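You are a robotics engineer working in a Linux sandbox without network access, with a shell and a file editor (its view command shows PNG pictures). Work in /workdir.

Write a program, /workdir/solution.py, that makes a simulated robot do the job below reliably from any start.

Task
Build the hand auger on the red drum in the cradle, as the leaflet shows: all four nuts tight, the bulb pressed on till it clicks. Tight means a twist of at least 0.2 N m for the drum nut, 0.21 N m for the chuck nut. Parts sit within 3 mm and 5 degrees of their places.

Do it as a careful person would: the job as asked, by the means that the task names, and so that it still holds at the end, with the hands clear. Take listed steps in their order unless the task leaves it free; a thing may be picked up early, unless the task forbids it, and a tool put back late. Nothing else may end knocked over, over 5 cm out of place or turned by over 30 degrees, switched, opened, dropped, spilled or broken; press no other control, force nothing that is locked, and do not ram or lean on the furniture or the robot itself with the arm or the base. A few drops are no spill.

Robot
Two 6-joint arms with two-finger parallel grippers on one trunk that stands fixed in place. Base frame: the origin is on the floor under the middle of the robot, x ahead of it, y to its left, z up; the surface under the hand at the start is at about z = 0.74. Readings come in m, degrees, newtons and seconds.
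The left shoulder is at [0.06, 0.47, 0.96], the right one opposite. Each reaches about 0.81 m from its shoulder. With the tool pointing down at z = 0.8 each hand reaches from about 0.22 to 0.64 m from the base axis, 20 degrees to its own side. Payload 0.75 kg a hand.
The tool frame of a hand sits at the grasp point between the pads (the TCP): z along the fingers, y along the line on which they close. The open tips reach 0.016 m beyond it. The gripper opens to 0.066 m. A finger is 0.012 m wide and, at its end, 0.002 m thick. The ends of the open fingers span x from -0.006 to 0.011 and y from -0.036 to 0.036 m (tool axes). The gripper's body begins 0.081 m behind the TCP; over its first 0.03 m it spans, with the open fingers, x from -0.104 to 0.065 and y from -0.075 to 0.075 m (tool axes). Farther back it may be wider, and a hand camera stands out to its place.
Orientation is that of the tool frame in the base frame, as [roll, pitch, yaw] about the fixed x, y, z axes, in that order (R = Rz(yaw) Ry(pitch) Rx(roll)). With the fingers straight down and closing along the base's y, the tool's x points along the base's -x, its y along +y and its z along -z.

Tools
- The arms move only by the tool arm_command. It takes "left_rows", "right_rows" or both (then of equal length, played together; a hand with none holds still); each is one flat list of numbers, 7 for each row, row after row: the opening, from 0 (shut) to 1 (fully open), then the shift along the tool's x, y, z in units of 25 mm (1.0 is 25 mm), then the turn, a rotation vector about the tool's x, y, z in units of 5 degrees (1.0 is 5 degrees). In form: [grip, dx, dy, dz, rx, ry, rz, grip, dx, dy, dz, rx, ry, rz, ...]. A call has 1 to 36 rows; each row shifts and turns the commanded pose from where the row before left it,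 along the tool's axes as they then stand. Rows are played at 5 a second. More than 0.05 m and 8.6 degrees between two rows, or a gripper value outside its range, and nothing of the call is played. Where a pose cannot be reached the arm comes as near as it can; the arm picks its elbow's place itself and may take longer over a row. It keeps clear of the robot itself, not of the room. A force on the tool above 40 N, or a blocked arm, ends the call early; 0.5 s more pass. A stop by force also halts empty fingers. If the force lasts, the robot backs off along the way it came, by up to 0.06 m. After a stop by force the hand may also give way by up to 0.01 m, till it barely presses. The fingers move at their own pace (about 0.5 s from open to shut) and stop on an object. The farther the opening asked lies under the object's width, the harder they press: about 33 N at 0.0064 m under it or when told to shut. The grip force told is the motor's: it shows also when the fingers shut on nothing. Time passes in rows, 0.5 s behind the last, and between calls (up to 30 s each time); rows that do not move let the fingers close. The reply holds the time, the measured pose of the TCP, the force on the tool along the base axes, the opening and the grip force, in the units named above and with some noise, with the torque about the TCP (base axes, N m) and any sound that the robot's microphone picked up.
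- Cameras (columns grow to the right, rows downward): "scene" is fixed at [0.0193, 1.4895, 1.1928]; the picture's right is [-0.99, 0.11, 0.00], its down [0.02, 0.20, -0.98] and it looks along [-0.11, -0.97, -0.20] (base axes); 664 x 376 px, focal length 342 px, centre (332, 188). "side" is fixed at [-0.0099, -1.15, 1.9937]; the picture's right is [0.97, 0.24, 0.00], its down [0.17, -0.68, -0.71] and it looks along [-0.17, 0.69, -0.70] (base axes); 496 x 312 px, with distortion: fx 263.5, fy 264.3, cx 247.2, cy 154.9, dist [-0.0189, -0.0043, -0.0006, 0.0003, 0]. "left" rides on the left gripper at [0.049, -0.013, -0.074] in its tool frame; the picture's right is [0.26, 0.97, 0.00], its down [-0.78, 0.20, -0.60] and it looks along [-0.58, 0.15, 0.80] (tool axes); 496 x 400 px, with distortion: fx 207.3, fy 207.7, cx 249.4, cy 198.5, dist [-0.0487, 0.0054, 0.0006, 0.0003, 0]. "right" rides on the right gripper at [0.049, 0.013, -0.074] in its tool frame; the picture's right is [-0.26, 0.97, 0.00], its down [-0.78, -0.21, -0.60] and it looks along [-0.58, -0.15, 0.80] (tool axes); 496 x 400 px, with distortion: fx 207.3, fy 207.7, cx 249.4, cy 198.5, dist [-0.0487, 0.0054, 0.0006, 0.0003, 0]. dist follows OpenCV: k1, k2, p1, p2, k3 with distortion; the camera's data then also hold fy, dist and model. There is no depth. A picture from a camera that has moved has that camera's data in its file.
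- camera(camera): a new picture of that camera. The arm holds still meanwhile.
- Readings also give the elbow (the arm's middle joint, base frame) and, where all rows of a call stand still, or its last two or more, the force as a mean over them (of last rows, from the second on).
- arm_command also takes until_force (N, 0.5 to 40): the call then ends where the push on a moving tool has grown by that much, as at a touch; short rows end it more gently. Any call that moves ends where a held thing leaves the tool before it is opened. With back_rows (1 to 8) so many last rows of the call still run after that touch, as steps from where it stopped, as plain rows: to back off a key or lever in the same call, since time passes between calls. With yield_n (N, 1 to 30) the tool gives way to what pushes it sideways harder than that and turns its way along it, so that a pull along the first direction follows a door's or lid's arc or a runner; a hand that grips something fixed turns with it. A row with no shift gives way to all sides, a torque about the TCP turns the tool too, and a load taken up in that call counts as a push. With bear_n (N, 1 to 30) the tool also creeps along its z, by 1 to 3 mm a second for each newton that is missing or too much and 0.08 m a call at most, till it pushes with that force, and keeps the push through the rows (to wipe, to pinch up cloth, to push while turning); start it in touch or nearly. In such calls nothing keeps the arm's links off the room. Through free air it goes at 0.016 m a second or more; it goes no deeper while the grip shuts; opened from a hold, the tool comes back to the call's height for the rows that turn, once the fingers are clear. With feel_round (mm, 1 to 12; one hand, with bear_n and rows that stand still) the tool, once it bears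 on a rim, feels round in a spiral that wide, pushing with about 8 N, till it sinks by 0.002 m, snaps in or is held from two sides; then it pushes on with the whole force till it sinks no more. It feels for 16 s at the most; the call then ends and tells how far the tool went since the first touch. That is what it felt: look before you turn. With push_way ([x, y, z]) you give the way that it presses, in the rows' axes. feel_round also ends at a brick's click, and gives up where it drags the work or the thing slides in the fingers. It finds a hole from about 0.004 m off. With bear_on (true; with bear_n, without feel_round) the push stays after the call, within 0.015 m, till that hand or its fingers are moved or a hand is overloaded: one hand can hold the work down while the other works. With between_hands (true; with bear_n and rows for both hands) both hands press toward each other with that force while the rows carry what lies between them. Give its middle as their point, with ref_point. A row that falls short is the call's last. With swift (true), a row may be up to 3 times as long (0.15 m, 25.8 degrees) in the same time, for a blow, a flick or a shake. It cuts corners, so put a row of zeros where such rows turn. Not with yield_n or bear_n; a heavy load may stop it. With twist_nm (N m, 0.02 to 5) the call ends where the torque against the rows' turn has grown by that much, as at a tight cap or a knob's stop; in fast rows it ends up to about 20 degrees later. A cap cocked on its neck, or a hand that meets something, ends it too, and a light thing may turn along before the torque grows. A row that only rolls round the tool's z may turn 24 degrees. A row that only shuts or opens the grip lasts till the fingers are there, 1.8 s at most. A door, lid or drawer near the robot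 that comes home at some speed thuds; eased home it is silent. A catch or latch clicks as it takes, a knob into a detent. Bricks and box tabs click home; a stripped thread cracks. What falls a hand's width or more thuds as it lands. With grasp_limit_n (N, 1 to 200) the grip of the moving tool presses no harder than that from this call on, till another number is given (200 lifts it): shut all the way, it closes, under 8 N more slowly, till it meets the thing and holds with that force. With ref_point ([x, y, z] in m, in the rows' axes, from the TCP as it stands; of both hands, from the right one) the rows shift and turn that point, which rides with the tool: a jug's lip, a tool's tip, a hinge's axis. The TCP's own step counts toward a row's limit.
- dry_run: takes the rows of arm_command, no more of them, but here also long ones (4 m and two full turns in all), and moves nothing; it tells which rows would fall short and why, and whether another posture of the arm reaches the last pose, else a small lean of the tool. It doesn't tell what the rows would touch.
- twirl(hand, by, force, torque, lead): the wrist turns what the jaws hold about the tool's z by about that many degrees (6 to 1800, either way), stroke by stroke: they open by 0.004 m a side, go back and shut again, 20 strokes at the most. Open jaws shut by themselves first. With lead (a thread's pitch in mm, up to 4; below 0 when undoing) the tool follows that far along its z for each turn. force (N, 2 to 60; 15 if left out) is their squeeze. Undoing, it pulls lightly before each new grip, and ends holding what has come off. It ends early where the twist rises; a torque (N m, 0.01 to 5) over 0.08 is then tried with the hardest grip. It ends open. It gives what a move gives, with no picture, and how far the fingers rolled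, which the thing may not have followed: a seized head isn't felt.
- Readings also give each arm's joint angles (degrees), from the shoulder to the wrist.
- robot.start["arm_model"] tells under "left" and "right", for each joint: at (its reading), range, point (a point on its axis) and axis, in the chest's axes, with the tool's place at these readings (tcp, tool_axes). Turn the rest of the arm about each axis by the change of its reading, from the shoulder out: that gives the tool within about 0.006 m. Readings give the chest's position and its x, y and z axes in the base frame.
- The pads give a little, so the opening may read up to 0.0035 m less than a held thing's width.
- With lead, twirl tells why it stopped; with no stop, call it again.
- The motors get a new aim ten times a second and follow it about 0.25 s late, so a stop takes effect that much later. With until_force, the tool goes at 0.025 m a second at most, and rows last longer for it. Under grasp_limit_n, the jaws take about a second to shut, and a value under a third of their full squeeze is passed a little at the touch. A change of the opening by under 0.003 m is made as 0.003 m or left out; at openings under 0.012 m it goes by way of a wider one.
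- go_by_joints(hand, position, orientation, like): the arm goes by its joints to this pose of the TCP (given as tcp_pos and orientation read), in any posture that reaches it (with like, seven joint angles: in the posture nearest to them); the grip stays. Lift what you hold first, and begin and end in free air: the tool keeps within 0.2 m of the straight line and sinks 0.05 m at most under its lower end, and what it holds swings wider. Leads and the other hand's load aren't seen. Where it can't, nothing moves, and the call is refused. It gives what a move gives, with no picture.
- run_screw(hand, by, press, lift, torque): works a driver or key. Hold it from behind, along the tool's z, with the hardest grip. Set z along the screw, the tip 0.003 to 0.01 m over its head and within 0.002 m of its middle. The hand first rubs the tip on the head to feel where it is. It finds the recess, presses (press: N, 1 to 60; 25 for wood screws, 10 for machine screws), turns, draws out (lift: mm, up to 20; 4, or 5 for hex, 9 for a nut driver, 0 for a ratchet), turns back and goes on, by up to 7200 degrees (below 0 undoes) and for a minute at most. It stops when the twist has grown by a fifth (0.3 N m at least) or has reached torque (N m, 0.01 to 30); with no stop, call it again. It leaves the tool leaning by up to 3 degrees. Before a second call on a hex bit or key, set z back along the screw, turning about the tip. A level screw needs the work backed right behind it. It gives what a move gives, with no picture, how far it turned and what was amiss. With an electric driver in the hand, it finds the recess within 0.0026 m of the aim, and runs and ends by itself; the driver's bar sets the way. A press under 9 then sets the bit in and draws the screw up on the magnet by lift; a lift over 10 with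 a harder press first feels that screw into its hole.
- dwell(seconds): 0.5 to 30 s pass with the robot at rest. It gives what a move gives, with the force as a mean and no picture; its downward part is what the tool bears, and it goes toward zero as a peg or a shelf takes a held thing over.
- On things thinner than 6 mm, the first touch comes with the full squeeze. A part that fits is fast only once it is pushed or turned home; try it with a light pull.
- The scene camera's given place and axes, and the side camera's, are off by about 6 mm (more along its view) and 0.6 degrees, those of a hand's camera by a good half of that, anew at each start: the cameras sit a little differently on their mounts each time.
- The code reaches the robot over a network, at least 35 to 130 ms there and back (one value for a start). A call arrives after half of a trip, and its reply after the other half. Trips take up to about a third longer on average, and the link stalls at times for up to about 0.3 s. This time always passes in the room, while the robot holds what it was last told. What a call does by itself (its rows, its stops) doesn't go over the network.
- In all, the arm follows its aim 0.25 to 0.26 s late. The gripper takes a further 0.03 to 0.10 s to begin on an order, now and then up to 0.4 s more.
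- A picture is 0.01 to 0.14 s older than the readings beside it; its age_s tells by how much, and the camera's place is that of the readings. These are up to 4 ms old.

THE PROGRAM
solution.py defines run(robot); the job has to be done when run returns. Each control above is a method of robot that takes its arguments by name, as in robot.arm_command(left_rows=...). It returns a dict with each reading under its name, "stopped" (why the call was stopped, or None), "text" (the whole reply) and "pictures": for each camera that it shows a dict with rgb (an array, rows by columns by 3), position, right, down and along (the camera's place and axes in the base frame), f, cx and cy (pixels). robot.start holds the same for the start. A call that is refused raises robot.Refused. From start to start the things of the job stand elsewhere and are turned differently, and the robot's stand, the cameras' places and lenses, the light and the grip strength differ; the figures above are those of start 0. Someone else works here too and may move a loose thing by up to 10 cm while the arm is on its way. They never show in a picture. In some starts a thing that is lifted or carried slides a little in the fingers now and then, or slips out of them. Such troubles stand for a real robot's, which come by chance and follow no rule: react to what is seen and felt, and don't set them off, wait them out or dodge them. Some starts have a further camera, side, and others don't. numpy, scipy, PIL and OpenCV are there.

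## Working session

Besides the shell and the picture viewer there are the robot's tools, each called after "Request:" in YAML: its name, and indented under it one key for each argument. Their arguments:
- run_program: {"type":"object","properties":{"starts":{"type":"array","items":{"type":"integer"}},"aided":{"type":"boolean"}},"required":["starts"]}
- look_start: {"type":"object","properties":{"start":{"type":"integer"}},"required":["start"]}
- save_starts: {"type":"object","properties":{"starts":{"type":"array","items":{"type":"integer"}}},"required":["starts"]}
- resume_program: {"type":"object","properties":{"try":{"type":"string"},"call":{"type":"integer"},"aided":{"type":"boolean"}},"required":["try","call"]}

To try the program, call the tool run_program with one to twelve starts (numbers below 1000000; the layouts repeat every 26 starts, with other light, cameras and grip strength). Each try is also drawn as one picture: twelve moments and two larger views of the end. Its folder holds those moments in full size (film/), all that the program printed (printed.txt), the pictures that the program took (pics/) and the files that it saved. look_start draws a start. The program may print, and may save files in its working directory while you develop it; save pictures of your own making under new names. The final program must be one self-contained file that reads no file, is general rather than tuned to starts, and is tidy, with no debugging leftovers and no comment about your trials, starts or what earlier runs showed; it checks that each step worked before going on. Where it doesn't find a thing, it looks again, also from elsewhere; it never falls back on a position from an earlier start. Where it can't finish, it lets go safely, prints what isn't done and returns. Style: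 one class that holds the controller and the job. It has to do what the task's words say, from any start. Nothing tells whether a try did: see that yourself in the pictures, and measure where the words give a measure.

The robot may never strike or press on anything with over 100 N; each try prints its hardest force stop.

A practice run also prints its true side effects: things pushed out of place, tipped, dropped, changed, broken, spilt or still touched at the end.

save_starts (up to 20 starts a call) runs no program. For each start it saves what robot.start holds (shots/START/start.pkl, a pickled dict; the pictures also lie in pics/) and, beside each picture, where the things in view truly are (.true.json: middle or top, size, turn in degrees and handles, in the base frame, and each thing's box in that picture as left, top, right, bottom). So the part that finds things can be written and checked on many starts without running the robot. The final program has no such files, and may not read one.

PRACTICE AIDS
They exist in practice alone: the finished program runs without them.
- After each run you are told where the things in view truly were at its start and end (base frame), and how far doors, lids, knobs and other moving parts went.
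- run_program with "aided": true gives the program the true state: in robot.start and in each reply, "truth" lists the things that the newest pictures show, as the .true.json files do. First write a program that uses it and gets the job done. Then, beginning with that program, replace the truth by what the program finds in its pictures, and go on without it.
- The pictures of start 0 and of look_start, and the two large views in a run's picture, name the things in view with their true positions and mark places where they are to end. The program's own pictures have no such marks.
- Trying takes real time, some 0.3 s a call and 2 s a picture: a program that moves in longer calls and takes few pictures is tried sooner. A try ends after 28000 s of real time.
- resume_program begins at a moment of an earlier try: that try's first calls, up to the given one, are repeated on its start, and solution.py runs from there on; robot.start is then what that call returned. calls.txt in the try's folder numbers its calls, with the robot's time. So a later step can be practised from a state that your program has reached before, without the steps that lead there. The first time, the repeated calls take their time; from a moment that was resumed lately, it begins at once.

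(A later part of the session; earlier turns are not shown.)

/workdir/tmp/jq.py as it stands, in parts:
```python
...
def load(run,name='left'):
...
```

```bash
cd /workdir; cat dev/job_0.py
```

```text
# ---------------------------------------------------------------- the job

OFFSET_SPREAD = np.array([1.5, 1.5, 2, 3, 3, 3, 0.006, 0.006, 0.006, 0.25, 0.25, 0.25])
GAUGING = ([(0, 20, 0), (25, 35, 20), (-25, 35, -20), (0, 5, 0)],
           [(0, 25, 0), (0, 10, 40), (35, 35, 0), (45, 55, 15), (0, 55, 0), (-45, 55, -15), (-35, 35, 0), (0, 15, -45)])


class Trouble(Exception):
    """A step that did not work out."""


class Job:
    """The controller of the two arms and the steps of building the auger."""

    def __init__(self, robot):
        self.robot = robot
        self.arms = [Bag(name=name, side=side, shoulder=np.array([0.06, 0.47 * side, 0.96]), grip=1.0, way=np.zeros(6),
                         offsets=np.zeros(12), held=None, parked=False) for name, side in (('left', 1), ('right', -1))]
        self.parts = [Bag(kind=step.kind, step=step, place=None, seat=None) for step in STEPS]
        self.drum = Bag(kind=DRUM, place=None, seat=np.eye(4))
        self.sightings, self.table, self.boards = [], None, None
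        self.clutter = np.minimum(bare_space(), GRID[2] - np.float32(TABLE + COIL.posts[:, 4].max()))
        self.sense(robot.start)
        for arm in self.arms:
            self.reckon(arm)
            arm.mount = inverse(forward(arm, arm.q)) @ make_view(robot.start['pictures'][arm.name]).pose

    # ------------------------------------------------------------ moving

    def sense(self, reply):
        self.reply = reply
        for arm in self.arms:
            rotation = Rotation.from_euler('xyz', reply[arm.name + '_orientation'], degrees=True).as_matrix()
            arm.q = backward(arm, pose(reply[arm.name + '_tcp_pos'], rotation))
            arm.opening = reply[arm.name + '_opening']

    @staticmethod
    def tool(arm, q=None, offsets=None):
        """Where the tool truly is at some joint readings, by default the present ones."""
        offsets = arm.offsets if offsets is None else offsets
        return pose(offsets[6:9]) @ forward(arm, (arm.q if q is None else q) + offsets[:6])

    def eye(self, arm, q=None, offsets=None):
        offsets = arm.offsets if offsets is None else offsets
        return self.tool(arm, q, offsets) @ pose(rotation=spin(offsets[9:])) @ arm.mount

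    @staticmethod
    def joints(arm, tool, slack=0.005, bend=0.0):
        """The joint readings that put the tool at a pose, or None; it is drawn in by some slack where reach or a least bend demands."""
        inward = unit((arm.shoulder - tool[:3, 3]) * [1, 1, 0])
        for back in slack * np.linspace(0, 1, 15) ** 2:
            q = backward(arm, pose(back * inward - arm.offsets[6:9]) @ tool) - arm.offsets[:6]
            if (LOWEST < q).all() and (q < HIGHEST).all() and q[2] > bend:
                return q
        return None

    @staticmethod
    def lead(arm, q, way, push=0.0):
        """How far the joints' aims must lie beyond their places, against weight and friction and to push with a force."""
        levers = np.degrees(jacobian(arm, q)[:3])
        load = levers.T @ (UP * (arm.held.kind.weight if arm.held else 0) + push)
        return levers[2] * SAG + (load + way * np.maximum(FRICTION + 0.2 * load * np.sign(levers[2]), 0)) / STIFFNESS

    def reckon(self, arm):
        """Finds the joints' aims from the motors' torques, after a call that has moved them by itself."""
        force, torque = (np.array(self.reply[arm.name + name]) for name in ('_force', '_ft_torque'))
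        slope = jacobian(arm, arm.q, (0, 0, -HAND))
        torques = -np.r_[np.degrees(slope[:3, :3]).T @ force, slope[3:, 3:].T @ torque]
        arm.aim = arm.q + np.degrees(jacobian(arm, arm.q)[2]) * SAG + (torques - IDLE_TORQUE) / STIFFNESS
        arm.way = np.zeros(6)

    def play(self, arm, aims, **options):
        """Sends aims for the joints as rows; tells whether all of them were played."""
        rows, last = [], arm.aim
        for aim in aims:
            distance, angle = apart(forward(arm, last), forward(arm, aim))
            stages = np.linspace(last, aim, int(max(distance / 0.04, angle / 7.5)) + 2)
            for a, b in zip(stages, stages[1:]):
                step = inverse(forward(arm, a)) @ forward(arm, b)
                rows.append([arm.grip, *step[:3, 3] / 0.025, *spin_of(step[:3, :3]) / 5])
            last = aim
        arm.aim = last
        for first in range(0, len(rows), 36):
            flat = [float(value) for row in rows[first:first + 36] for value in row]
            self.sense(self.robot.arm_command(**{arm.name + '_rows': flat}, **options))
            if self.reply['stopped']:
                self.reckon(arm)
            if arm.held and (arm.opening < 0.5 * arm.held.hold.width or 'left the tool' in (self.reply['stopped'] or '')):
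                thing, arm.held = arm.held, None
                thing.place = None
                raise Trouble(f'the {thing.kind.name} slipped out of the fingers')
            if self.reply['stopped']:
                return False
        return True

    def drive(self, arm, steps, rest=0, **options):
        """Plays steps of joint readings and pushes; a row before each turning back takes up the big joints' friction."""
        aims, last = [], arm.q
        for q, push in steps:
            if q is None:
                raise Trouble('a way is out of reach')
            if abs(q - last).max() > 1e-6:
                way = np.tanh((q - last) / ONSET)
                if abs(way - arm.way)[1:3].max() > 0.6:
                    aims.append(last + self.lead(arm, last, way, push))
                arm.way = way
            aims.append(q + self.lead(arm, q, arm.way, push))
            last = q
        return self.play(arm, aims + aims[-1:] * rest, **options)

    def follow(self, arm, path, pace=0.03, rest=1, gain=0.7):
        """Leads the arm through joint readings, by pace metres a row at the most."""
        stages = [arm.q]
        for q in path:
            distance, angle = apart(forward(arm, stages[-1]), forward(arm, q))
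            count = int(max(distance / pace, angle / 6.5, abs(q - stages[-1]).max() / 6.5)) + 1
            stages += list(np.linspace(stages[-1], q, count + 1)[1:])
        done = self.drive(arm, [(q, 0.0) for q in stages[1:]], rest)
        if done:
            self.rebase(arm, stages[-1], gain)
        return done

    @staticmethod
    def rebase(arm, q, gain):
        """Puts part of the joints' distance from q down to their aims not being where they were thought to be."""
        arm.aim = arm.aim + gain * (arm.q - q)

    def straight(self, arm, start, end, step=0.02):
        """Joint readings along a straight line of the tool."""
        distance, angle = apart(start, end)
        count = int(max(distance / step, angle / 6)) + 1
        path = [self.joints(arm, between(start, end, (k + 1) / count)) for k in range(count)]
        if any(q is None for q in path):
            raise Trouble('a straight way is out of reach')
        return path

    def line(self, arm, tool, pace=0.02):
        return self.follow(arm, self.straight(arm, self.tool(arm), tool, pace), 1.1 * pace)

    def lift(self, arm, rise, pace=0.012):
        """Takes the tool straight up, drawn in as far as reach demands."""
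        path = [self.joints(arm, pose(UP * z) @ self.tool(arm), 0.05, min(arm.q[2] - 6, 30))
                for z in np.linspace(0, rise, 2 + int(rise / pace))[1:]]
        self.follow(arm, [q for q in path if q is not None], 1.1 * pace)

    def miss(self, arm, tool, point):
        """The shift of a point of the tool, and the turn, that lead to a pose."""
        now = self.tool(arm)
        return np.r_[carry(tool, point) - carry(now, point), spin_of(tool[:3, :3] @ now[:3, :3].T)]

    def trim(self, arm, tool, point, upright=0.3, turning=(0.5, 0.5, 0.5), push=0.0):
        """One fine move toward a pose; the shoulder, whose friction is large, turns back only where it must."""
        weights = np.r_[1 / MM, 1 / MM, upright / MM, turning]
        slope, miss = jacobian(arm, arm.q + arm.offsets[:6], point) * weights[:, None], self.miss(arm, tool, point) * weights
        step, spared = (np.linalg.solve(slope.T @ slope + np.diag(reluctance), slope.T @ miss)
                        for reluctance in ([0.1] * 6, [0.1, 1e6, 0.1, 0.1, 0.1, 0.1]))
        way = np.tanh(step / ONSET)
        if step[1] * arm.way[1] <= 0 and np.linalg.norm(miss - slope @ spared) < 1:
            step, way = spared, np.tanh(spared / ONSET)
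            way[1] = 0.5 * np.sign(arm.way[1])
        q, arm.way = arm.q + step, way
        self.play(arm, [q + self.lead(arm, q, way, push)] * 2)
        return q

    def settle(self, arm, tool, point=PAD, across=0.5 * MM, along=1.5 * MM, tries=5, **options):
        """Corrects the arm in free air till a point of the tool is at its place; tells how far off it is sideways."""
        for attempt in range(tries):
            self.rebase(arm, self.trim(arm, tool, point, 0.7 * across / along, **options), 0.4)
            miss = self.miss(arm, tool, point)
            if np.hypot(*miss[:2]) < across and abs(miss[2]) < along:
                break
        return np.hypot(*miss[:2])

    def set_grip(self, arm, opening, rows=2):
        """Opens or shuts the fingers to a width in metres; with no rows, that happens in the next move."""
        arm.grip = float(np.clip(opening / OPENING, 0, 1))
        self.play(arm, [arm.aim] * rows)

    # ------------------------------------------------------------ keeping clear

    @property
    def things(self):
        """The drum and the parts whose places are known."""
        return [thing for thing in (self.drum, *self.parts) if thing.place is not None]

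    def space(self, but=(), hand=None):
        """A grid of distances from the clutter, from the known things but some, and from a hand."""
        space = self.clutter.copy()
        for thing in self.things:
            if not any(thing is spared for spared in (*but, *(arm.held for arm in self.arms))):
                stamp(space, posts_of(thing.kind, thing.place))
        if hand and not hand.parked:
            stamp(space, [(x, y, radius, 0, z + radius)
                          for (x, y, z), radius in zip(carry(self.tool(hand), HAND_BALLS[:, :3]), HAND_BALLS[:, 3])])
        return space

    def other(self, arm):
        return self.arms[arm.side > 0]

    def room(self, arm, tools, body, space):
        """How clear some points of the tool, and the forearm, are at each of some poses."""
        swings = np.nan_to_num(backward(arm, pose(-arm.offsets[6:9]) @ tools)[:, :2])
        elbows = arm.shoulder + Rotation.from_euler('ZY', swings, degrees=True).apply(UPPER_ARM)
        forearms = np.linspace(elbows, tools[:, :3, 3] - HAND * tools[:, :3, 2], 15, axis=1)
        return np.minimum(clearance(space, tools, body), gaps(space, forearms).min(1) - FOREARM_RADIUS)

    @staticmethod
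    def body(arm):
        """Points on the hand and on what it holds, in the tool's frame."""
        if not arm.held:
            return hand_points(arm.side, max(arm.opening, arm.grip * OPENING))
        return np.vstack([hand_points(arm.side, arm.opening), carry(arm.held.grasp, post_points(arm.held.kind.posts))])

    def route(self, arm, goal):
        """Joint readings at the corners of the lowest clear way to a pose, or of the least tight one."""
        ends, body, space = np.array([self.tool(arm), goal]), self.body(arm), self.space(hand=self.other(arm))
        rooms, best, last = self.room(arm, ends, body, space), (np.inf, None), self.joints(arm, goal)
        for height in np.r_[0, np.arange(ends[:, 2, 3].min() + 0.03, 1.25, 0.03)]:
            corners = [self.joints(arm, pose(UP * (height - end[2, 3])) @ end, 0.2, min(q[2] - 3, 45))
                       for end, q in zip(ends, (arm.q, last)) if end[2, 3] < height]
            corners = [arm.q] + [q for q in corners if q is not None] + [last]
            tools = np.array([self.tool(arm, q) for a, b in zip(corners, corners[1:])
                              for q in np.linspace(a, b, 2 + int((abs(b - a) / [2, 2, 2, 4, 4, 6]).max()))[1:]])
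            away = tools[:, None, :3, 3] - ends[:, :3, 3]
            need = np.minimum((rooms - MM + 0.2 * np.linalg.norm(away, axis=2)).min(1), 0.025)
            floor = np.minimum(TABLE - 0.02 + 1.5 * np.linalg.norm(away[..., :2], axis=2).min(1), 0.83)
            lowest = (tools[:, 2, :3] @ body.T).min(1) + tools[:, 2, 3]
            short = np.maximum(need - self.room(arm, tools, body, space), floor - lowest).max()
            if short < best[0]:
                best = short, corners[1:]
            if short <= 0:
                break
        return best[1]

    def travel(self, arm, goal, pace=0.035, alone=True):
        """Takes the tool to a pose; unless it is to stay, the other arm first gets out of the way."""
        if self.joints(arm, goal) is None:
            raise Trouble('a place is out of reach')
        if alone:
            self.park(self.other(arm))
        arm.parked = False
        for slower in (1, 1.5, 2, 3):
            if self.follow(arm, self.route(arm, goal), pace / slower) and apart(self.tool(arm), goal)[0] < 0.02:
                return
        raise Trouble('the arm does not get where it should')

    def park(self, arm):
        if not arm.parked:
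            self.travel(arm, pose([0.3, 0.47 * arm.side, 1.05], attitude(0, 0)), alone=False)
            arm.parked = True

    # ------------------------------------------------------------ looking

    def look(self, arm):
        view = make_view(self.robot.camera(camera=arm.name)['pictures'][arm.name])
        view.arm, view.q, view.opening, view.pose = arm, arm.q, arm.opening, self.eye(arm)
        view.mount = inverse(self.tool(arm)) @ view.pose
        view.screens = list(zip(FINGERS, finger_places(arm.mount, arm.opening)))
        return view

    def gauge_camera(self, arm):
        """Finds how the camera sits on the hand, from the fingers seen against the wall."""
        best = 0.0, arm.mount
        for azimuth, tilt in ((0, 70), (-25, 60), (15, 45)):
            self.travel(arm, pose([0.45, 0.3 * arm.side, 1.1], attitude(azimuth * arm.side, tilt)))
            views = []
            for opening in (OPENING, 0.033, 0.016):
                self.set_grip(arm, opening)
                views.append(self.look(arm))
            self.set_grip(arm, OPENING)
            mount, score = fit_mount(views, arm.mount)
            best = max(best, (score, mount), key=lambda pair: pair[0])
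            if score > 0.85:
                break
        arm.mount = best[1]

    def vantage(self, arm, target, swing, tilt, roll, spot, space):
        """A clear tool pose that has a target at a spot of the tool's frame, or farther along the camera's ray through it."""
        rotation, body = attitude(heading(target - arm.shoulder) + swing, tilt, roll), hand_points(arm.side, OPENING)
        for farther in np.arange(1, 2.5, 0.1):
            tool = pose(target - rotation @ (arm.mount[:3, 3] + farther * (spot - arm.mount[:3, 3])), rotation)
            q = self.joints(arm, tool)
            if q is not None and 28 < q[2] < 135 and self.room(arm, tool[None], body, space)[0] > 0.02:
                return tool
        return None

    def look_from(self, arm, tool):
        """A picture from a pose, with the fingers open."""
        self.set_grip(arm, OPENING, 0)
        self.travel(arm, tool)
        return self.look(arm)

    def sight_drum(self, view, reach, yaws):
        """Adds a view of the drum to the sightings; tells whether it shows the drum well."""
        found = sight(view, DRUM.shape, inverse(self.eye(view.arm, view.q)) @ self.drum.place, reach, yaws)
        if found.score < 0.55:
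            return False
        noise = 4 * found.covariance + np.diag(np.array([0.3 * MM] * 3 + [0.1] * 3) ** 2)
        self.sightings.append(Bag(arm=view.arm, q=view.q, place=found.place, weight=np.linalg.inv(np.linalg.cholesky(noise))))
        self.reconcile()
        return True

    def reconcile(self):
        """Finds the joints' offsets and the drum's place that best explain all sightings of the drum."""
        def misfit(x):
            drum = pose(x[24:27], turn('z', x[27]))
            rows = [x[:24] / np.tile(OFFSET_SPREAD, 2), [(x[26] - RIM) / 0.002]]
            for seen in self.sightings:
                place = inverse(self.eye(seen.arm, seen.q, x[:12] if seen.arm.side > 0 else x[12:24])) @ drum
                change = cv2.Rodrigues(place[:3, :3] @ seen.place[:3, :3].T)[0].ravel()
                rows.append(seen.weight @ np.r_[(place - seen.place)[:3, 3], np.degrees(change)])
            return np.concatenate(rows)

        start = np.r_[self.arms[0].offsets, self.arms[1].offsets, self.drum.place[:3, 3], heading(self.drum.place[:3, 0])]
        scale = np.r_[OFFSET_SPREAD, OFFSET_SPREAD, 0.006, 0.006, 0.006, 2]
        x = least_squares(misfit, start, x_scale=scale, loss='soft_l1', f_scale=2, max_nfev=8).x
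        self.arms[0].offsets, self.arms[1].offsets, self.drum.place = x[:12], x[12:24], pose(x[24:27], turn('z', x[27]))

    def gauge_arm(self, arm, ways):
        """Looks at the drum in some ways (swing, tilt, roll), to learn how the arm's readings are off."""
        space = self.space()
        for way in ways:
            tools = (self.vantage(arm, self.drum.place[:3, 3], *way, np.array([x, 0, 0.14]), space) for x in (0.005, -0.045, -0.1))
            tool = next((tool for tool in tools if tool is not None), None)
            if tool is not None:
                rough = sum(seen.arm is arm for seen in self.sightings) < 3
                self.sight_drum(self.look_from(arm, tool), 40 if rough else 15, range(-12, 13, 4) if rough else (-4, 0, 4))
```

```bash
cd /workdir; cat tmp/lg.py; python tmp/lg.py 050_start62 160 170; python tmp/lg.py 050_start62 190 198
```

```text
import pickle, sys
L=pickle.load(open(f'/workdir/runs/{sys.argv[1]}/log.pkl','rb'))
for e in L:
    if int(sys.argv[2])<=e['n']<=int(sys.argv[3]):
        r=e['r']; kw=e['kw']
        if e['name']=='camera': print(e['n'],'camera',kw['camera']); continue
        a='right' if 'right_rows' in kw else 'left'
        print(e['n'],a[0],len(kw[a+'_rows'])//7,*[r.get(a+k) for k in ('_tcp_pos','_orientation','_force','_ft_torque','_opening','_joint angles')],(r['stopped'] or '')[:20])
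160 l 2 [0.568, 0.1383, 0.9164] [-174.3, 53.4, -150.8] [-7.6, 8.8, 1.1] [-0.14, 0.05, -0.1] 0.0168 [47.5, 43.5, 0.0, 66.3, -58.4, 62.3, 99.3] 
161 l 4 [0.568, 0.1382, 0.9164] [-174.3, 53.4, -150.7] [-8.6, 8.9, 1.7] [-0.3, 0.08, -0.29] 0.0055 [47.5, 43.5, 0.0, 66.3, -58.4, 62.4, 99.3] 
162 l 7 [0.569, 0.1374, 0.931] [-176.8, 53.2, -153.0] [10.3, -9.4, -19.1] [-0.21, -0.11, -0.31] 0.0055 [47.5, 43.2, 0.0, 63.8, -56.8, 64.5, 95.1] 
163 camera left
164 l 27 [0.5712, 0.1323, 0.9789] [-179.8, 52.7, -155.2] [-0.7, 1.2, -3.8] [0.03, -0.02, 0.06] 0.0055 [47.7, 42.9, 0.0, 54.6, -53.1, 71.4, 85.3] stopped in row 5 (le
165 l 28 [0.5548, 0.0967, 1.0035] [171.6, 44.0, -176.2] [-0.1, 1.2, -3.8] [-0.36, -0.2, -0.19] 0.0056 [48.8, 42.6, 0.0, 46.4, -41.4, 73.2, 62.0] stopped in row 12 (l
166 l 29 [0.5515, 0.1041, 1.0021] [169.1, 42.8, -176.9] [-3.1, 2.6, -4.2] [0.11, -0.05, 0.19] 0.0055 [48.8, 42.5, 0.0, 46.5, -41.5, 75.5, 61.3] stopped in row 5 (le
167 l 36 [0.5388, 0.1077, 1.0068] [164.6, 40.8, -179.7] [-4.3, 5.1, -4.2] [0.0, -0.09, 0.14] 0.0055 [49.7, 42.3, 0.0, 45.6, -41.5, 79.9, 58.7] stopped in row 9 (le
168 l 8 [0.5718, 0.1399, 0.9594] [-174.7, 54.8, -151.5] [15.9, -19.2, -6.6] [0.04, 0.3, 0.31] 0.0055 [47.4, 40.8, 0.0, 63.4, -57.7, 65.1, 94.1] 
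169 camera left
170 l 7 [0.5691, 0.1385, 0.9506] [-174.3, 54.2, -150.9] [1.6, -3.8, -1.0] [0.03, 0.28, 0.33] 0.0055 [47.6, 41.2, 0.0, 64.3, -57.5, 64.7, 95.4] 
190 camera left
191 l 27 [0.5786, 0.1371, 0.9773] [-179.4, 53.6, -155.0] [0.3, -0.7, -2.1] [0.0, -0.04, 0.03] 0.0055 [47.0, 43.1, 0.0, 55.0, -54.1, 70.1, 85.8] stopped in row 5 (le
192 l 27 [0.473, -0.0988, 1.0324] [-175.6, 53.0, 120.6] [-17.2, 20.0, -11.7] [-0.18, -0.15, 0.08] 0.0055 [50.8, 42.7, 0.0, 45.0, 17.2, 41.3, -18.4] stopped in row 25 (l
193 l 11 [0.4707, -0.097, 1.0351] [-175.4, 51.9, 120.4] [-9.8, 11.5, -7.6] [-0.16, -0.1, 0.06] 0.0055 [50.8, 42.7, 0.0, 44.0, 16.8, 43.5, -18.0] stopped in row 5 (le
194 l 14 [0.4697, -0.0966, 1.0339] [-174.6, 51.3, 121.1] [-9.7, 13.5, -8.6] [0.07, -0.07, 0.02] 0.0055 [50.8, 42.8, 0.0, 43.7, 16.9, 44.3, -17.5] stopped in row 9 (le
195 l 2 [0.4708, -0.0971, 1.0253] [-174.5, 51.5, 121.4] [19.3, -22.6, -0.2] [0.41, 0.2, -0.08] 0.0055 [50.8, 42.9, 0.0, 45.3, 17.4, 42.5, -18.0] 
196 l 27 [0.4705, -0.0904, 1.0184] [-173.9, 49.1, 122.0] [-5.8, 7.8, -4.8] [0.25, 0.28, -0.1] 0.0055 [50.4, 42.8, 0.0, 45.5, 16.9, 44.7, -17.3] stopped in row 4 (le
197 l 31 [0.4655, -0.082, 1.013] [-172.9, 45.1, 122.9] [5.1, -5.8, 0.3] [0.19, 0.24, -0.1] 0.0055 [50.3, 42.8, 0.0, 44.7, 15.8, 49.3, -15.4] stopped in row 7 (le
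198 l 36 [0.4636, -0.0794, 1.0082] [-172.7, 43.9, 123.3] [-10.5, 14.5, -6.9] [0.06, 0.05, -0.01] 0.0055 [50.3, 42.6, 0.0, 45.4, 15.4, 49.9, -14.9] stopped in row 4 (le
```

View /workdir/runs/050_start62/film.png

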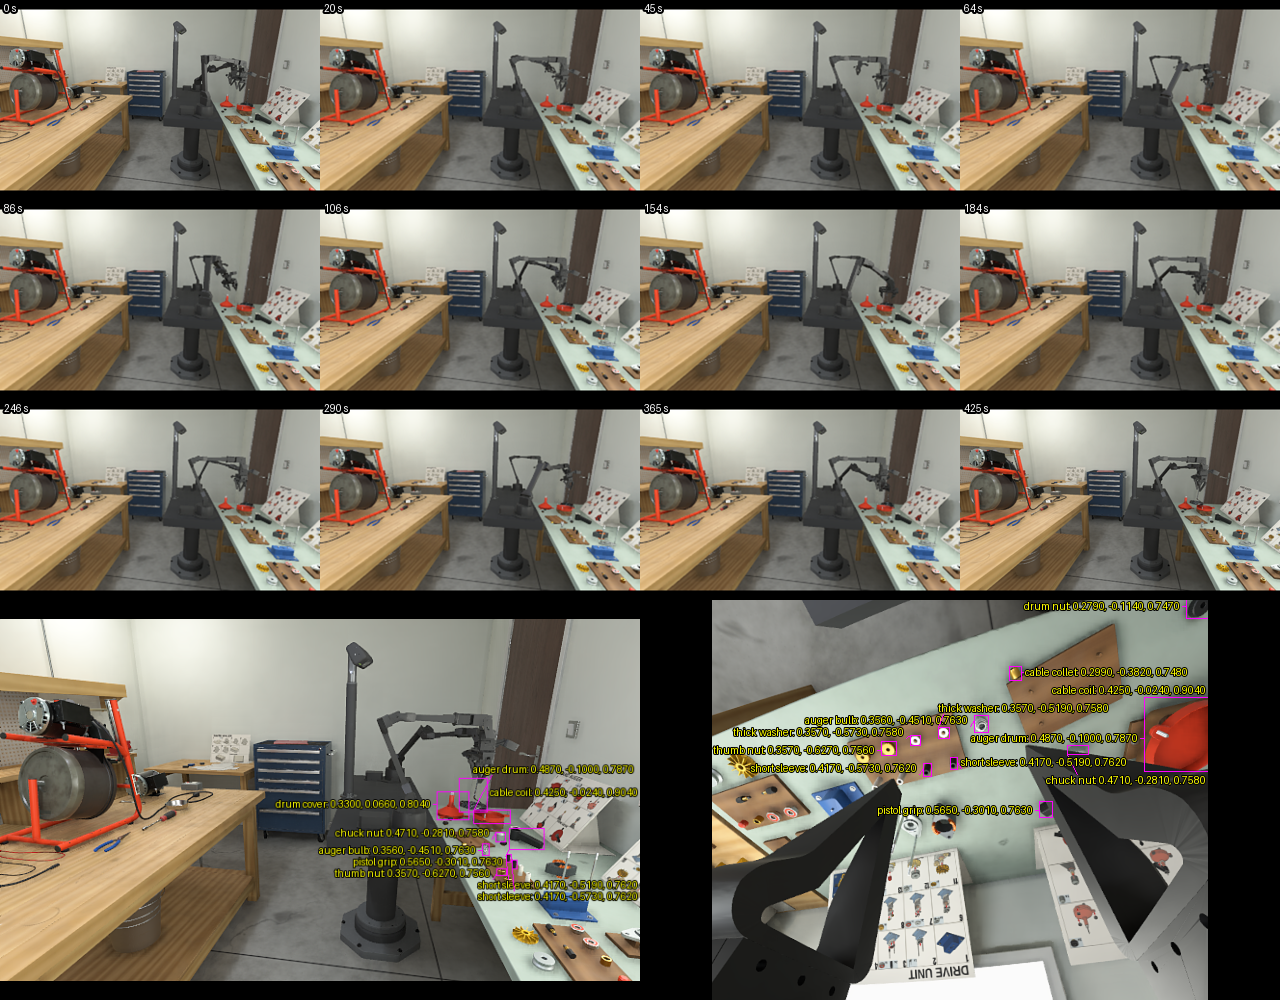

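```bash
cd /workdir; cat dev/job_1.py
```

```text
    # ------------------------------------------------------------ choosing grasps

    def stance(self, arm, paths, opening, space, tips=0.5 * MM, load=0.0):
        """The cost of taking the tool through each of some rows of poses; it is endless where that cannot be done."""
        tools, points = paths.reshape(-1, 4, 4), hand_points(arm.side, opening)
        strains = strain(backward(arm, pose(-arm.offsets[6:9]) @ tools) - arm.offsets[:6], load)
        costs, tip = strains.reshape(paths.shape[:2]).max(1), points[:, 2] >= -0.005
        for part, least, enough, price in ((points[~tip][::30], 2.5 * MM, 0, 0), (points[tip], tips, 0.004, 100),
                                           (points[~tip], 2.5 * MM, 0.014, 130)):
            some = np.flatnonzero(costs < np.inf)
            if len(some):
                room = self.room(arm, paths[some].reshape(-1, 4, 4), part, space).reshape(len(some), -1).min(1)
                costs[some] += np.where(room < least, np.inf, price * np.maximum(enough - room, 0))
        return costs

    def grasp_costs(self, arm, way, places, wanted, space, margin=MARGIN):
        """The cost of each wanted grasp, by tilt and azimuth in the part's frame, for holding a part at all of some places."""
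        wanted = wanted & way.clear & (abs((places[0] @ way.tools)[..., 2, 1]) < 0.2)
        costs = np.full(wanted.shape, np.inf)
        costs[wanted] = self.stance(arm, np.array(places) @ way.tools[wanted][:, None], way.width + margin, space, load=way.load)
        return costs

    def table_costs(self, way, place, wanted, space):
        """The grasp costs of both arms for a part on the table."""
        places = [pose(UP * rise) @ place for rise in (0, HOVER / 2, HOVER)]
        return np.array([self.grasp_costs(arm, way, places, mask, space) for arm, mask in zip(self.arms, wanted)])

    def best_move(self, thing, way, starts, ends, target):
        """The cheapest arm and grasp for taking a part to a target, given the grasp costs at both ends."""
        later = (ends[:, :, None, :] + target.spin_cost(AZIMUTHS[None, :] - AZIMUTHS[:, None])).min(3)
        costs = starts + later + abs(TILTS - thing.kind.tilt)[:, None] / 30
        side, i, k = np.unravel_index(costs.argmin(), costs.shape)
        return Bag(cost=costs.min(), arm=self.arms[side], way=way, grasp=way.tools[i, k], target=target)

    def plan(self, thing, goal, direct=True):
        """The best next move that takes a part toward a goal: straight there, or to a better place on the table."""
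        holds, space = thing.kind.holds, self.space([thing])
        ends = np.array([self.grasp_costs(arm, holds[0], goal.places, USUAL[0], space, 0.004) for arm in self.arms])
        starts = [self.table_costs(way, thing.place, [True, True], space) for way in holds]
        best = self.best_move(thing, holds[0], starts[0], ends if direct else ends + np.inf, goal)
        for place in self.resting_places(thing, space) if best.cost > 4.5 and np.min(starts) < np.inf else ():
            rest = self.goal(thing, place, 0.0, HOVER)
            onward = self.best_move(thing, holds[0], self.table_costs(holds[0], place, USUAL | (not upright(place)), space), ends, goal)
            for way, start in zip(holds, starts):
                wanted = (start < np.inf).any(2, keepdims=True)
                move = self.best_move(thing, way, start, self.table_costs(way, place, wanted, space), rest)
                move.cost += min(onward.cost, 30) + 2 + (way is not holds[0]) + bool(way.aside)
                best = min(best, move, key=lambda option: option.cost)
            if best.cost < np.min(starts) + 5.5:
                break
        if best.cost == np.inf:
            raise Trouble(f'there is no way to grip the {thing.kind.name}')
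        return best

    @staticmethod
    def goal(thing, place, low, high, free=False):
        """A place for a part, reached from between two heights above it; a free part may be turned there afterwards."""
        period = thing.kind.period if upright(place) else 360

        def spin_cost(turned):
            off = abs(wrap(turned, period or 5))
            return np.where(off < 2.5, 0.0, 1 + off / 35 if free else np.inf)

        return Bag(place=place, places=[pose(UP * rise) @ place for rise in (low, high)], spin_cost=spin_cost)

    def resting_places(self, thing, space):
        """Clear places on the table where both hands get at a part, the best first."""
        radius = thing.kind.posts[0, 2]
        inland = (distance_transform_edt(self.table) * GRID_STEP > radius + 0.03) & (SPOTS[..., 0] > 0.28)
        spots = SPOTS[::5, ::5][inland[::5, ::5]] + UP * TABLE
        room = gaps(space, spots) - radius
        far = np.max([np.linalg.norm((spots - arm.shoulder)[:, :2], axis=1) for arm in self.arms], 0)
        chosen = []
        for k in np.argsort(10 * np.maximum(far, 0.52) - 30 * room):
            if room[k] > 0.022 and far[k] < 0.75 and len(chosen) < 4 and all(np.linalg.norm(spots[k] - other) > 0.05 for other in chosen):
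                chosen.append(spots[k])
        yaws = (-60, 120, -30, 150, 60, -120, 0, 180, 90, -90) if thing.kind.period == 360 else (0,)
        places = [pose(spot, turn('z', yaw)) for spot in chosen for yaw in yaws]
        if not upright(thing.place):
            places += [pose(spot + UP * radius, turn('z', yaw) @ turn('y', 90)) for spot in chosen[:2] for yaw in (140, -40, -140)]
        return [place for place in places if gaps(space, carry(place, post_points(thing.kind.posts))).min() > 0.011]

    # ------------------------------------------------------------ handling parts

    @staticmethod
    def confirm(thing, views, reach, least):
        """Fits a part's place to the views of the hand that is about to grip it; tells whether the last one shows it there."""
        found = refine(thing.kind, thing.place, views, reach)
        if found.scores[-1] > least:
            thing.place = found.place
        return found.scores[-1] > least

    @staticmethod
    def regrasped(thing, change):
        """The motion, in the tool's frame, of a held part that shifts and turns between the pads."""
        pivot = pose(thing.hold.pad)
        return nudged(pivot, change) @ inverse(pivot)

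    def gauge_grasp(self, arm):
        """Fits how the held part sits in the fingers, also where it has slid, swung or spun in them; tells how far it has."""
        view, thing = self.look(arm), arm.held
        shape, eye, down = thing.kind.shape, inverse(view.mount), -self.tool(arm)[2, :3] * [1, 0, 1]

        def fitted(grasp):
            found = fit(lambda x: [(view, shape, eye @ self.regrasped(thing, x) @ grasp, view.screens)],
                        [1.5 * MM, 0.5 * MM, 1.5 * MM, 0.7, 1.5, 0.7], (5, 4, 3, 2, 1.5, 1.5))
            return Bag(score=found.score, grasp=self.regrasped(thing, found.x) @ grasp)

        def bettered(best, guesses, gain):
            guesses.sort(key=lambda grasp: -edge_score(view, contour(view, shape, eye @ grasp, view.screens, 4)))
            other = max(map(fitted, guesses[:3]), key=lambda found: found.score)
            return other if other.score > best.score + gain else best

        best = fitted(thing.grasp)
        if best.score < 0.75:
            best = bettered(best, [self.regrasped(thing, np.r_[down * slide, 0, swing, 0]) @ thing.grasp
                                   for slide in np.arange(0, 0.03, 0.002) for swing in range(-20, 21, 4)], 0.06)
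        if thing.kind.period:
            best = bettered(best, [best.grasp @ pose(rotation=turn('z', yaw)) for yaw in np.arange(-15, 16, 1.5)], 0.02)
        pad, angle = carry(inverse(thing.grasp), thing.hold.pad), apart(thing.grasp, best.grasp)[1]
        thing.grasp, thing.fit = best.grasp, best
        return np.linalg.norm(carry(best.grasp, pad) - thing.hold.pad) + angle * MM

    def pick(self, thing, move, least):
        """Grips a part and lifts it; tells whether it was still where it had been seen, by some least score of its edges."""
        arm, way, grasp = move.arm, move.way, move.grasp
        self.park(self.other(arm))
        self.set_grip(arm, way.width + MARGIN, 0)
        self.travel(arm, pose(UP * HOVER) @ thing.place @ grasp)
        views = [self.look(arm)]
        if not self.confirm(thing, views, 0.007, least):
            return False
        self.line(arm, pose(UP * (0.008 if way.aside else 0.004)) @ thing.place @ grasp, 0.01)
        views.append(self.look(arm))
        if not self.confirm(thing, views, 0.003, least):
            self.lift(arm, HOVER)
            return False
        self.settle(arm, thing.place @ grasp, way.pad, MM, MM, 4)
        thing.hold, thing.grasp = way, inverse(self.tool(arm)) @ thing.place
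        thing.grasp[1, 3] -= carry(thing.grasp @ grasp, way.pad)[1]
        self.set_grip(arm, 0, 4)
        if abs(arm.opening - way.width + MM) < 0.004:
            arm.held = thing
        else:
            self.set_grip(arm, way.width + MARGIN)
        self.lift(arm, 0.03, 0.008)
        if arm.held and self.gauge_grasp(arm) > 0.012:
            self.put_back(arm)
        return bool(arm.held)

    def bring(self, arm, goal):
        """Carries the held part to above a goal, turned as suits the arm; tells by how much it is turned."""
        thing, turns = arm.held, pose(rotation=np.array([turn('z', azimuth) for azimuth in AZIMUTHS]))
        for _ in range(3):
            paths = np.array(goal.places) @ (turns @ inverse(thing.grasp))[:, None]
            costs = goal.spin_cost(AZIMUTHS) + self.stance(arm, paths, thing.hold.width + 0.004, self.space(), -2 * MM, thing.kind.weight)
            if costs.min() == np.inf:
                break
            self.travel(arm, paths[costs.argmin(), 1], 0.028)
            if self.gauge_grasp(arm) < 0.006:
                return turns[costs.argmin()]
        raise Trouble(f'the {thing.kind.name} sits badly in the fingers')

    def lower(self, arm, goal, point, stage=0.015):
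        """Lowers the tool upright onto a pose in stages; tells how far above it something stopped it."""
        above = -self.miss(arm, goal, point)[2]
        while above > MM:
            aim = above - stage if above > 1.3 * stage else 0
            path = self.straight(arm, pose(UP * above) @ goal, pose(UP * aim) @ goal, stage / 3)
            self.follow(arm, path, gain=0)
            start, above = above, -self.miss(arm, goal, point)[2]
            if aim == 0 or above - aim > max(4 * MM, 0.4 * (start - aim)):
                break
            self.rebase(arm, path[-1], 0.5)
        return above

    def release(self, arm, place, margin=0.008):
        """Lets go of the held part, which is now at a place, and lifts the hand off it."""
        thing, arm.held = arm.held, None
        thing.place = place
        self.drive(arm, [(arm.q, 0.0)])
        self.set_grip(arm, thing.hold.width + margin)
        self.lift(arm, 0.035)

    def stand(self, arm, place):
        """Lowers the held part onto the table, and lets go of it."""
        for _ in range(3):
            if self.lower(arm, pose(-UP * 0.007) @ place @ inverse(arm.held.grasp), arm.held.hold.pad, 0.012) < 0.016:
                break
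        self.release(arm, place)

    def set_down(self, arm, goal):
        self.stand(arm, goal.place @ self.bring(arm, goal))

    def put_back(self, arm):
        """Stands the held part where it was taken from, or else in another clear place."""
        thing = arm.held
        for place in [thing.place] + self.resting_places(thing, self.space()):
            try:
                return self.set_down(arm, self.goal(thing, place, 0.0, HOVER))
            except Trouble:
                if not arm.held:
                    raise
        place = self.tool(arm) @ thing.grasp
        self.travel(arm, pose(thing.place[:3, 3] + UP * HOVER - place[:3, 3]) @ self.tool(arm), 0.028)
        return self.stand(arm, pose(thing.place[:3, 3], place[:3, :3]))

    def fetch(self, thing, goal, direct=True):
        """Gets a part into the fingers of an arm that can take it to a goal, by way of the table where it must.

        If it is not to go there directly, it is only moved to a better place.
        """
        for attempt in range(7):
            self.find(thing)
            move = self.plan(thing, goal, direct)
            if self.pick(thing, move, 0.8 * thing.kind.least / (1 + attempt / 3)):
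                if move.target is not goal:
                    self.set_down(move.arm, move.target)
                if move.target is goal or not direct:
                    return move.arm
        raise Trouble(f'the {thing.kind.name} could not be picked up')

    def hemmed_in(self, thing, earlier):
        """Whether a part will be hard to grip once some earlier ones are built in."""
        space = self.space([thing, *earlier])
        for part in earlier:
            stamp(space, posts_of(part.kind, self.drum.place @ part.step.seat))
        return self.table_costs(thing.kind.holds[0], thing.place, [True, True], space).min() > 4

    def gather(self):
        """Moves the small parts that will be hard to get at later to better places, as far as that can be done now."""
        loose = [thing for thing in self.parts if thing.seat is None]
        for k, thing in enumerate(loose):
            if thing.kind.bulk < COIL.bulk and thing.place is not None and self.hemmed_in(thing, loose[:k]):
                try:
                    self.fetch(thing, self.target(thing), False)
                except Trouble:
                    self.recover()
```

```bash
cd /workdir; cat dev/kin.py; python - <<'E'
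import pickle
L=pickle.load(open('/workdir/runs/050_start62/log.pkl','rb'))
for e in L:
    if e['n'] in (121,164,165,192): print(e['n'], e['r']['text'][:1200]); print()
E
```

```text
# ---------------------------------------------------------------- the arms

UPPER_ARM, FOREARM, HAND = np.array([0.0595, 0.0, 0.3]), 0.3, 0.1997
LOWEST = np.array([-105, -50, 16, -170, 8, -172.0])
HIGHEST = np.array([105, 68, 145, 170, 123, 172.0])
STIFFNESS = np.array([1.9, 1.9, 3.3, 0.7, 1.1, 0.4])
FRICTION = np.array([0.28, 2.2, 1.6, 0.1, 0.24, 0.05])
IDLE_TORQUE = np.array([0, -0.6, -0.1, 0, 0, 0])
SAG = np.array([0, 2.3, 0.7, 1.0, -1.0, 0])
ONSET = np.array([0.05, 0.03, 0.2, 0.3, 0.3, 0.3])
DOWN = np.diag([-1.0, 1.0, -1.0])
OPENING = 0.066


def chain(arm, q):
    """The elbow, the wrist, the six joint axes and the tool's pose at some joint angles."""
    waist = turn('z', q[0])
    elbow = arm.shoulder + waist @ turn('y', q[1]) @ UPPER_ARM
    forearm = waist @ turn('y', q[1] + q[2]) @ turn('z', q[3])
    wrist = elbow + FOREARM * forearm[:, 2]
    tool = forearm @ turn('y', q[4]) @ turn('z', q[5])
    axes = np.array([UP, waist[:, 1], waist[:, 1], forearm[:, 2], forearm[:, 1], tool[:, 2]])
    return elbow, wrist, axes, pose(wrist + HAND * tool[:, 2], tool)


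def forward(arm, q):
    return chain(arm, q)[3]


def jacobian(arm, q, point=(0, 0, 0)):
    """Shift (m) of a point of the tool and turn (degrees) of the tool for a degree of each joint."""
    elbow, wrist, axes, tool = chain(arm, q)
    levers = carry(tool, point) - np.array([arm.shoulder, arm.shoulder, elbow, wrist, wrist, wrist])
    return np.vstack([np.radians(np.cross(axes, levers)).T, axes.T])


def backward(arm, tool):
    """Joint angles for a tool pose, or for each in a list; they are not numbers where the arm is too short."""
    x, y, z = (tool[..., :3, 3] - HAND * tool[..., :3, 2] - arm.shoulder).T
    upper, kink = np.linalg.norm(UPPER_ARM), np.arctan2(UPPER_ARM[0], UPPER_ARM[2])
    cosine = (x * x + y * y + z * z - upper ** 2 - FOREARM ** 2) / (2 * upper * FOREARM)
    bend, waist = np.arccos(np.where(abs(cosine) < 1, cosine, np.nan)), np.arctan2(y, x)
    lean = np.arctan2(np.hypot(x, y), z) - np.arctan2(FOREARM * np.sin(bend), upper + FOREARM * cosine)
    c, s, axes = np.cos(waist), np.sin(waist), tool[..., :3, :3].T
    out, aside = c * axes[:, 0] + s * axes[:, 1], c * axes[:, 1] - s * axes[:, 0]
    c, s = np.cos(lean + bend), np.sin(lean + bend)
    under, along = c * out - s * axes[:, 2], s * out + c * axes[:, 2]
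    return np.degrees([waist, lean - kink, bend + kink, np.arctan2(aside[2], under[2]), np.arccos(np.clip(along[2], -1, 1)),
                       np.arctan2(along[1], -along[0])]).T


def strain(q, load=0.0):
    """How badly an arm does fine work under some load: stretched, with a straight wrist or near a joint's end."""
    cost = np.maximum(45 - q[..., 2], 0) / 15 + np.maximum(27 - q[..., 2], 0) / 4 + load * np.maximum(60 - q[..., 2], 0) / 40
    cost = cost + np.maximum(30 - q[..., 4], 0) / 10 + abs(q[..., 3]) / 120
    cost = cost + np.maximum(abs(q) - HIGHEST + 12, 0)[..., 3:].sum(-1) / 6
    return np.where(((LOWEST < q) & (q < HIGHEST)).all(-1), cost, np.inf)


def attitude(azimuth, tilt, roll=0.0):
    """A tool that points down, leant by tilt so that its fingers point toward the azimuth, then rolled."""
    return turn('z', azimuth) @ turn('y', -tilt) @ DOWN @ turn('z', roll)


def between(a, b, share):
    change = spin_of(b[:3, :3] @ a[:3, :3].T)
    return nudged(a, share * np.r_[b[:3, 3] - a[:3, 3], change])


def apart(a, b):
    """Distance (m) and angle (degrees) between two poses."""
    cosine = (np.trace(a[:3, :3].T @ b[:3, :3]) - 1) / 2
    return np.linalg.norm(a[:3, 3] - b[:3, 3]), np.degrees(np.arccos(np.clip(cosine, -1, 1)))
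121 clock: 263.4
left_tcp_pos: [0.5712, 0.1378, 1.0588]
left_orientation: [-171.1, 55.4, -148.0]
left_force: [-4.8, 4.2, -2.5]
left_ft_torque: [-0.11, -0.19, -0.18]
left_opening: 0.0
left_grip_force: 25.2
left_joint angles: [47.7, 37.7, 0.0, 50.3, -53.4, 73.9, 82.2]
left_elbow: [0.215, 0.3002, 1.161]
right_tcp_pos: [0.2904, -0.4764, 1.0508]
right_orientation: [-178.7, 0.3, 175.6]
right_force: [0.2, -0.7, 1.5]
right_ft_torque: [0.04, 0.17, 0.01]
right_opening: 0.066
right_grip_force: 0.1
right_joint angles: [-0.5, -24.5, 0.0, 115.9, -1.3, 88.5, 3.9]
right_elbow: [-0.0099, -0.4689, 1.258]
left joints allow a turn about the tool's z of: [250.0, -90.0]
chest position: [-0.0, -0.0, 0.96]
chest axes: [[1.0, 0.0, 0.0], [0.0, 1.0, 0.0], [0.0, 0.0, 1.0]]
stopped in row 4 (left hand): the held thing left the tool; the commanded pose is now the measured one

164 clock: 349.0
left_tcp_pos: [0.5712, 0.1323, 0.9789]
left_orientation: [-179.8, 52.7, -155.2]
left_force: [-0.7, 1.2, -3.8]
left_ft_torque: [0.03, -0.02, 0.06]
left_opening: 0.0055
left_grip_force: 33.2
left_joint angles: [47.7, 42.9, 0.0, 54.6, -53.1, 71.4, 85.3]
left_elbow: [0.227, 0.287, 1.139]
right_tcp_pos: [0.292, -0.4737, 1.0489]
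right_orientation: [-178.9, 0.1, 175.9]
right_force: [-2.2, 0.0, -0.3]
right_ft_torque: [-0.02, -0.17, -0.02]
right_opening: 0.066
right_grip_force: 0.0
right_joint angles: [0.0, -24.1, 0.0, 115.9, -1.1, 88.1, 4.1]
right_elbow: [-0.008, -0.47, 1.2581]
left joints allow a turn about the tool's z of: [260.0, -90.0]
chest position: [0.0001, -0.0, 0.96]
chest axes: [[1.0, 0.0, -0.0001], [0.0, 1.0, 0.0], [0.0001, 0.0, 1.0]]
stops so far: 1
stopped in row 5 (left hand): the arm was blocked; the commanded pose is now the measured one

165 clock: 351.9
left_tcp_pos: [0.5548, 0.0967, 1.0035]
left_orientation: [171.6, 44.0, -176.2]
left_force: [-0.1, 1.2, -3.8]
left_ft_torque: [-0.36, -0.2, -0.19]
left_opening: 0.0056
left_grip_force: 32.6
left_joint angles: [48.8, 42.6, 0.0, 46.4, -41.4, 73.2, 62.0]
left_elbow: [0.2231, 0.284, 1.141]
right_tcp_pos: [0.2921, -0.4737, 1.049]
right_orientation: [-178.9, 0.1, 175.9]
right_force: [-1.8, -0.1, -0.4]
right_ft_torque: [-0.04, -0.12, -0.03]
right_opening: 0.066
right_grip_force: 0.1
right_joint angles: [0.0, -24.0, 0.0, 115.9, -1.1, 88.2, 4.1]
right_elbow: [-0.008, -0.47, 1.2581]
left joints allow a turn about the tool's z of: [230.0, -110.0]
chest position: [0.0001, -0.0, 0.96]
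chest axes: [[1.0, 0.0, -0.0001], [0.0, 1.0, 0.0], [0.0001, 0.0, 1.0]]
stops so far: 2, the hardest at 40 N
stopped in row 12 (left hand): the force on the tool passed its limit at 40 N (the readings are from after the stop); the commanded pose is now the measured one

192 clock: 399.1
left_tcp_pos: [0.473, -0.0988, 1.0324]
left_orientation: [-175.6, 53.0, 120.6]
left_force: [-17.2, 20.0, -11.7]
left_ft_torque: [-0.18, -0.15, 0.08]
left_opening: 0.0055
left_grip_force: 33.1
left_joint angles: [50.8, 42.7, 0.0, 45.0, 17.2, 41.3, -18.4]
left_elbow: [0.2162, 0.2779, 1.14]
right_tcp_pos: [0.2922, -0.4738, 1.0486]
right_orientation: [-178.9, 0.0, 175.9]
right_force: [-0.2, -0.3, 0.3]
right_ft_torque: [0.01, 0.02, -0.02]
right_opening: 0.066
right_grip_force: 0.1
right_joint angles: [0.0, -23.9, 0.0, 115.8, -1.1, 88.2, 4.1]
right_elbow: [-0.007, -0.4699, 1.2579]
left joints allow a turn about the tool's z of: [150.0, -190.0]
chest position: [0.0001, -0.0, 0.96]
chest axes: [[1.0, 0.0, -0.0001], [0.0, 1.0, 0.0], [0.0001, 0.0, 1.0]]
stops so far: 6, the hardest at 40 N
stopped in row 25 (left hand): the force on the tool passed its limit at 40 N (the readings are from after the stop); the commanded pose is now the measured one
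```

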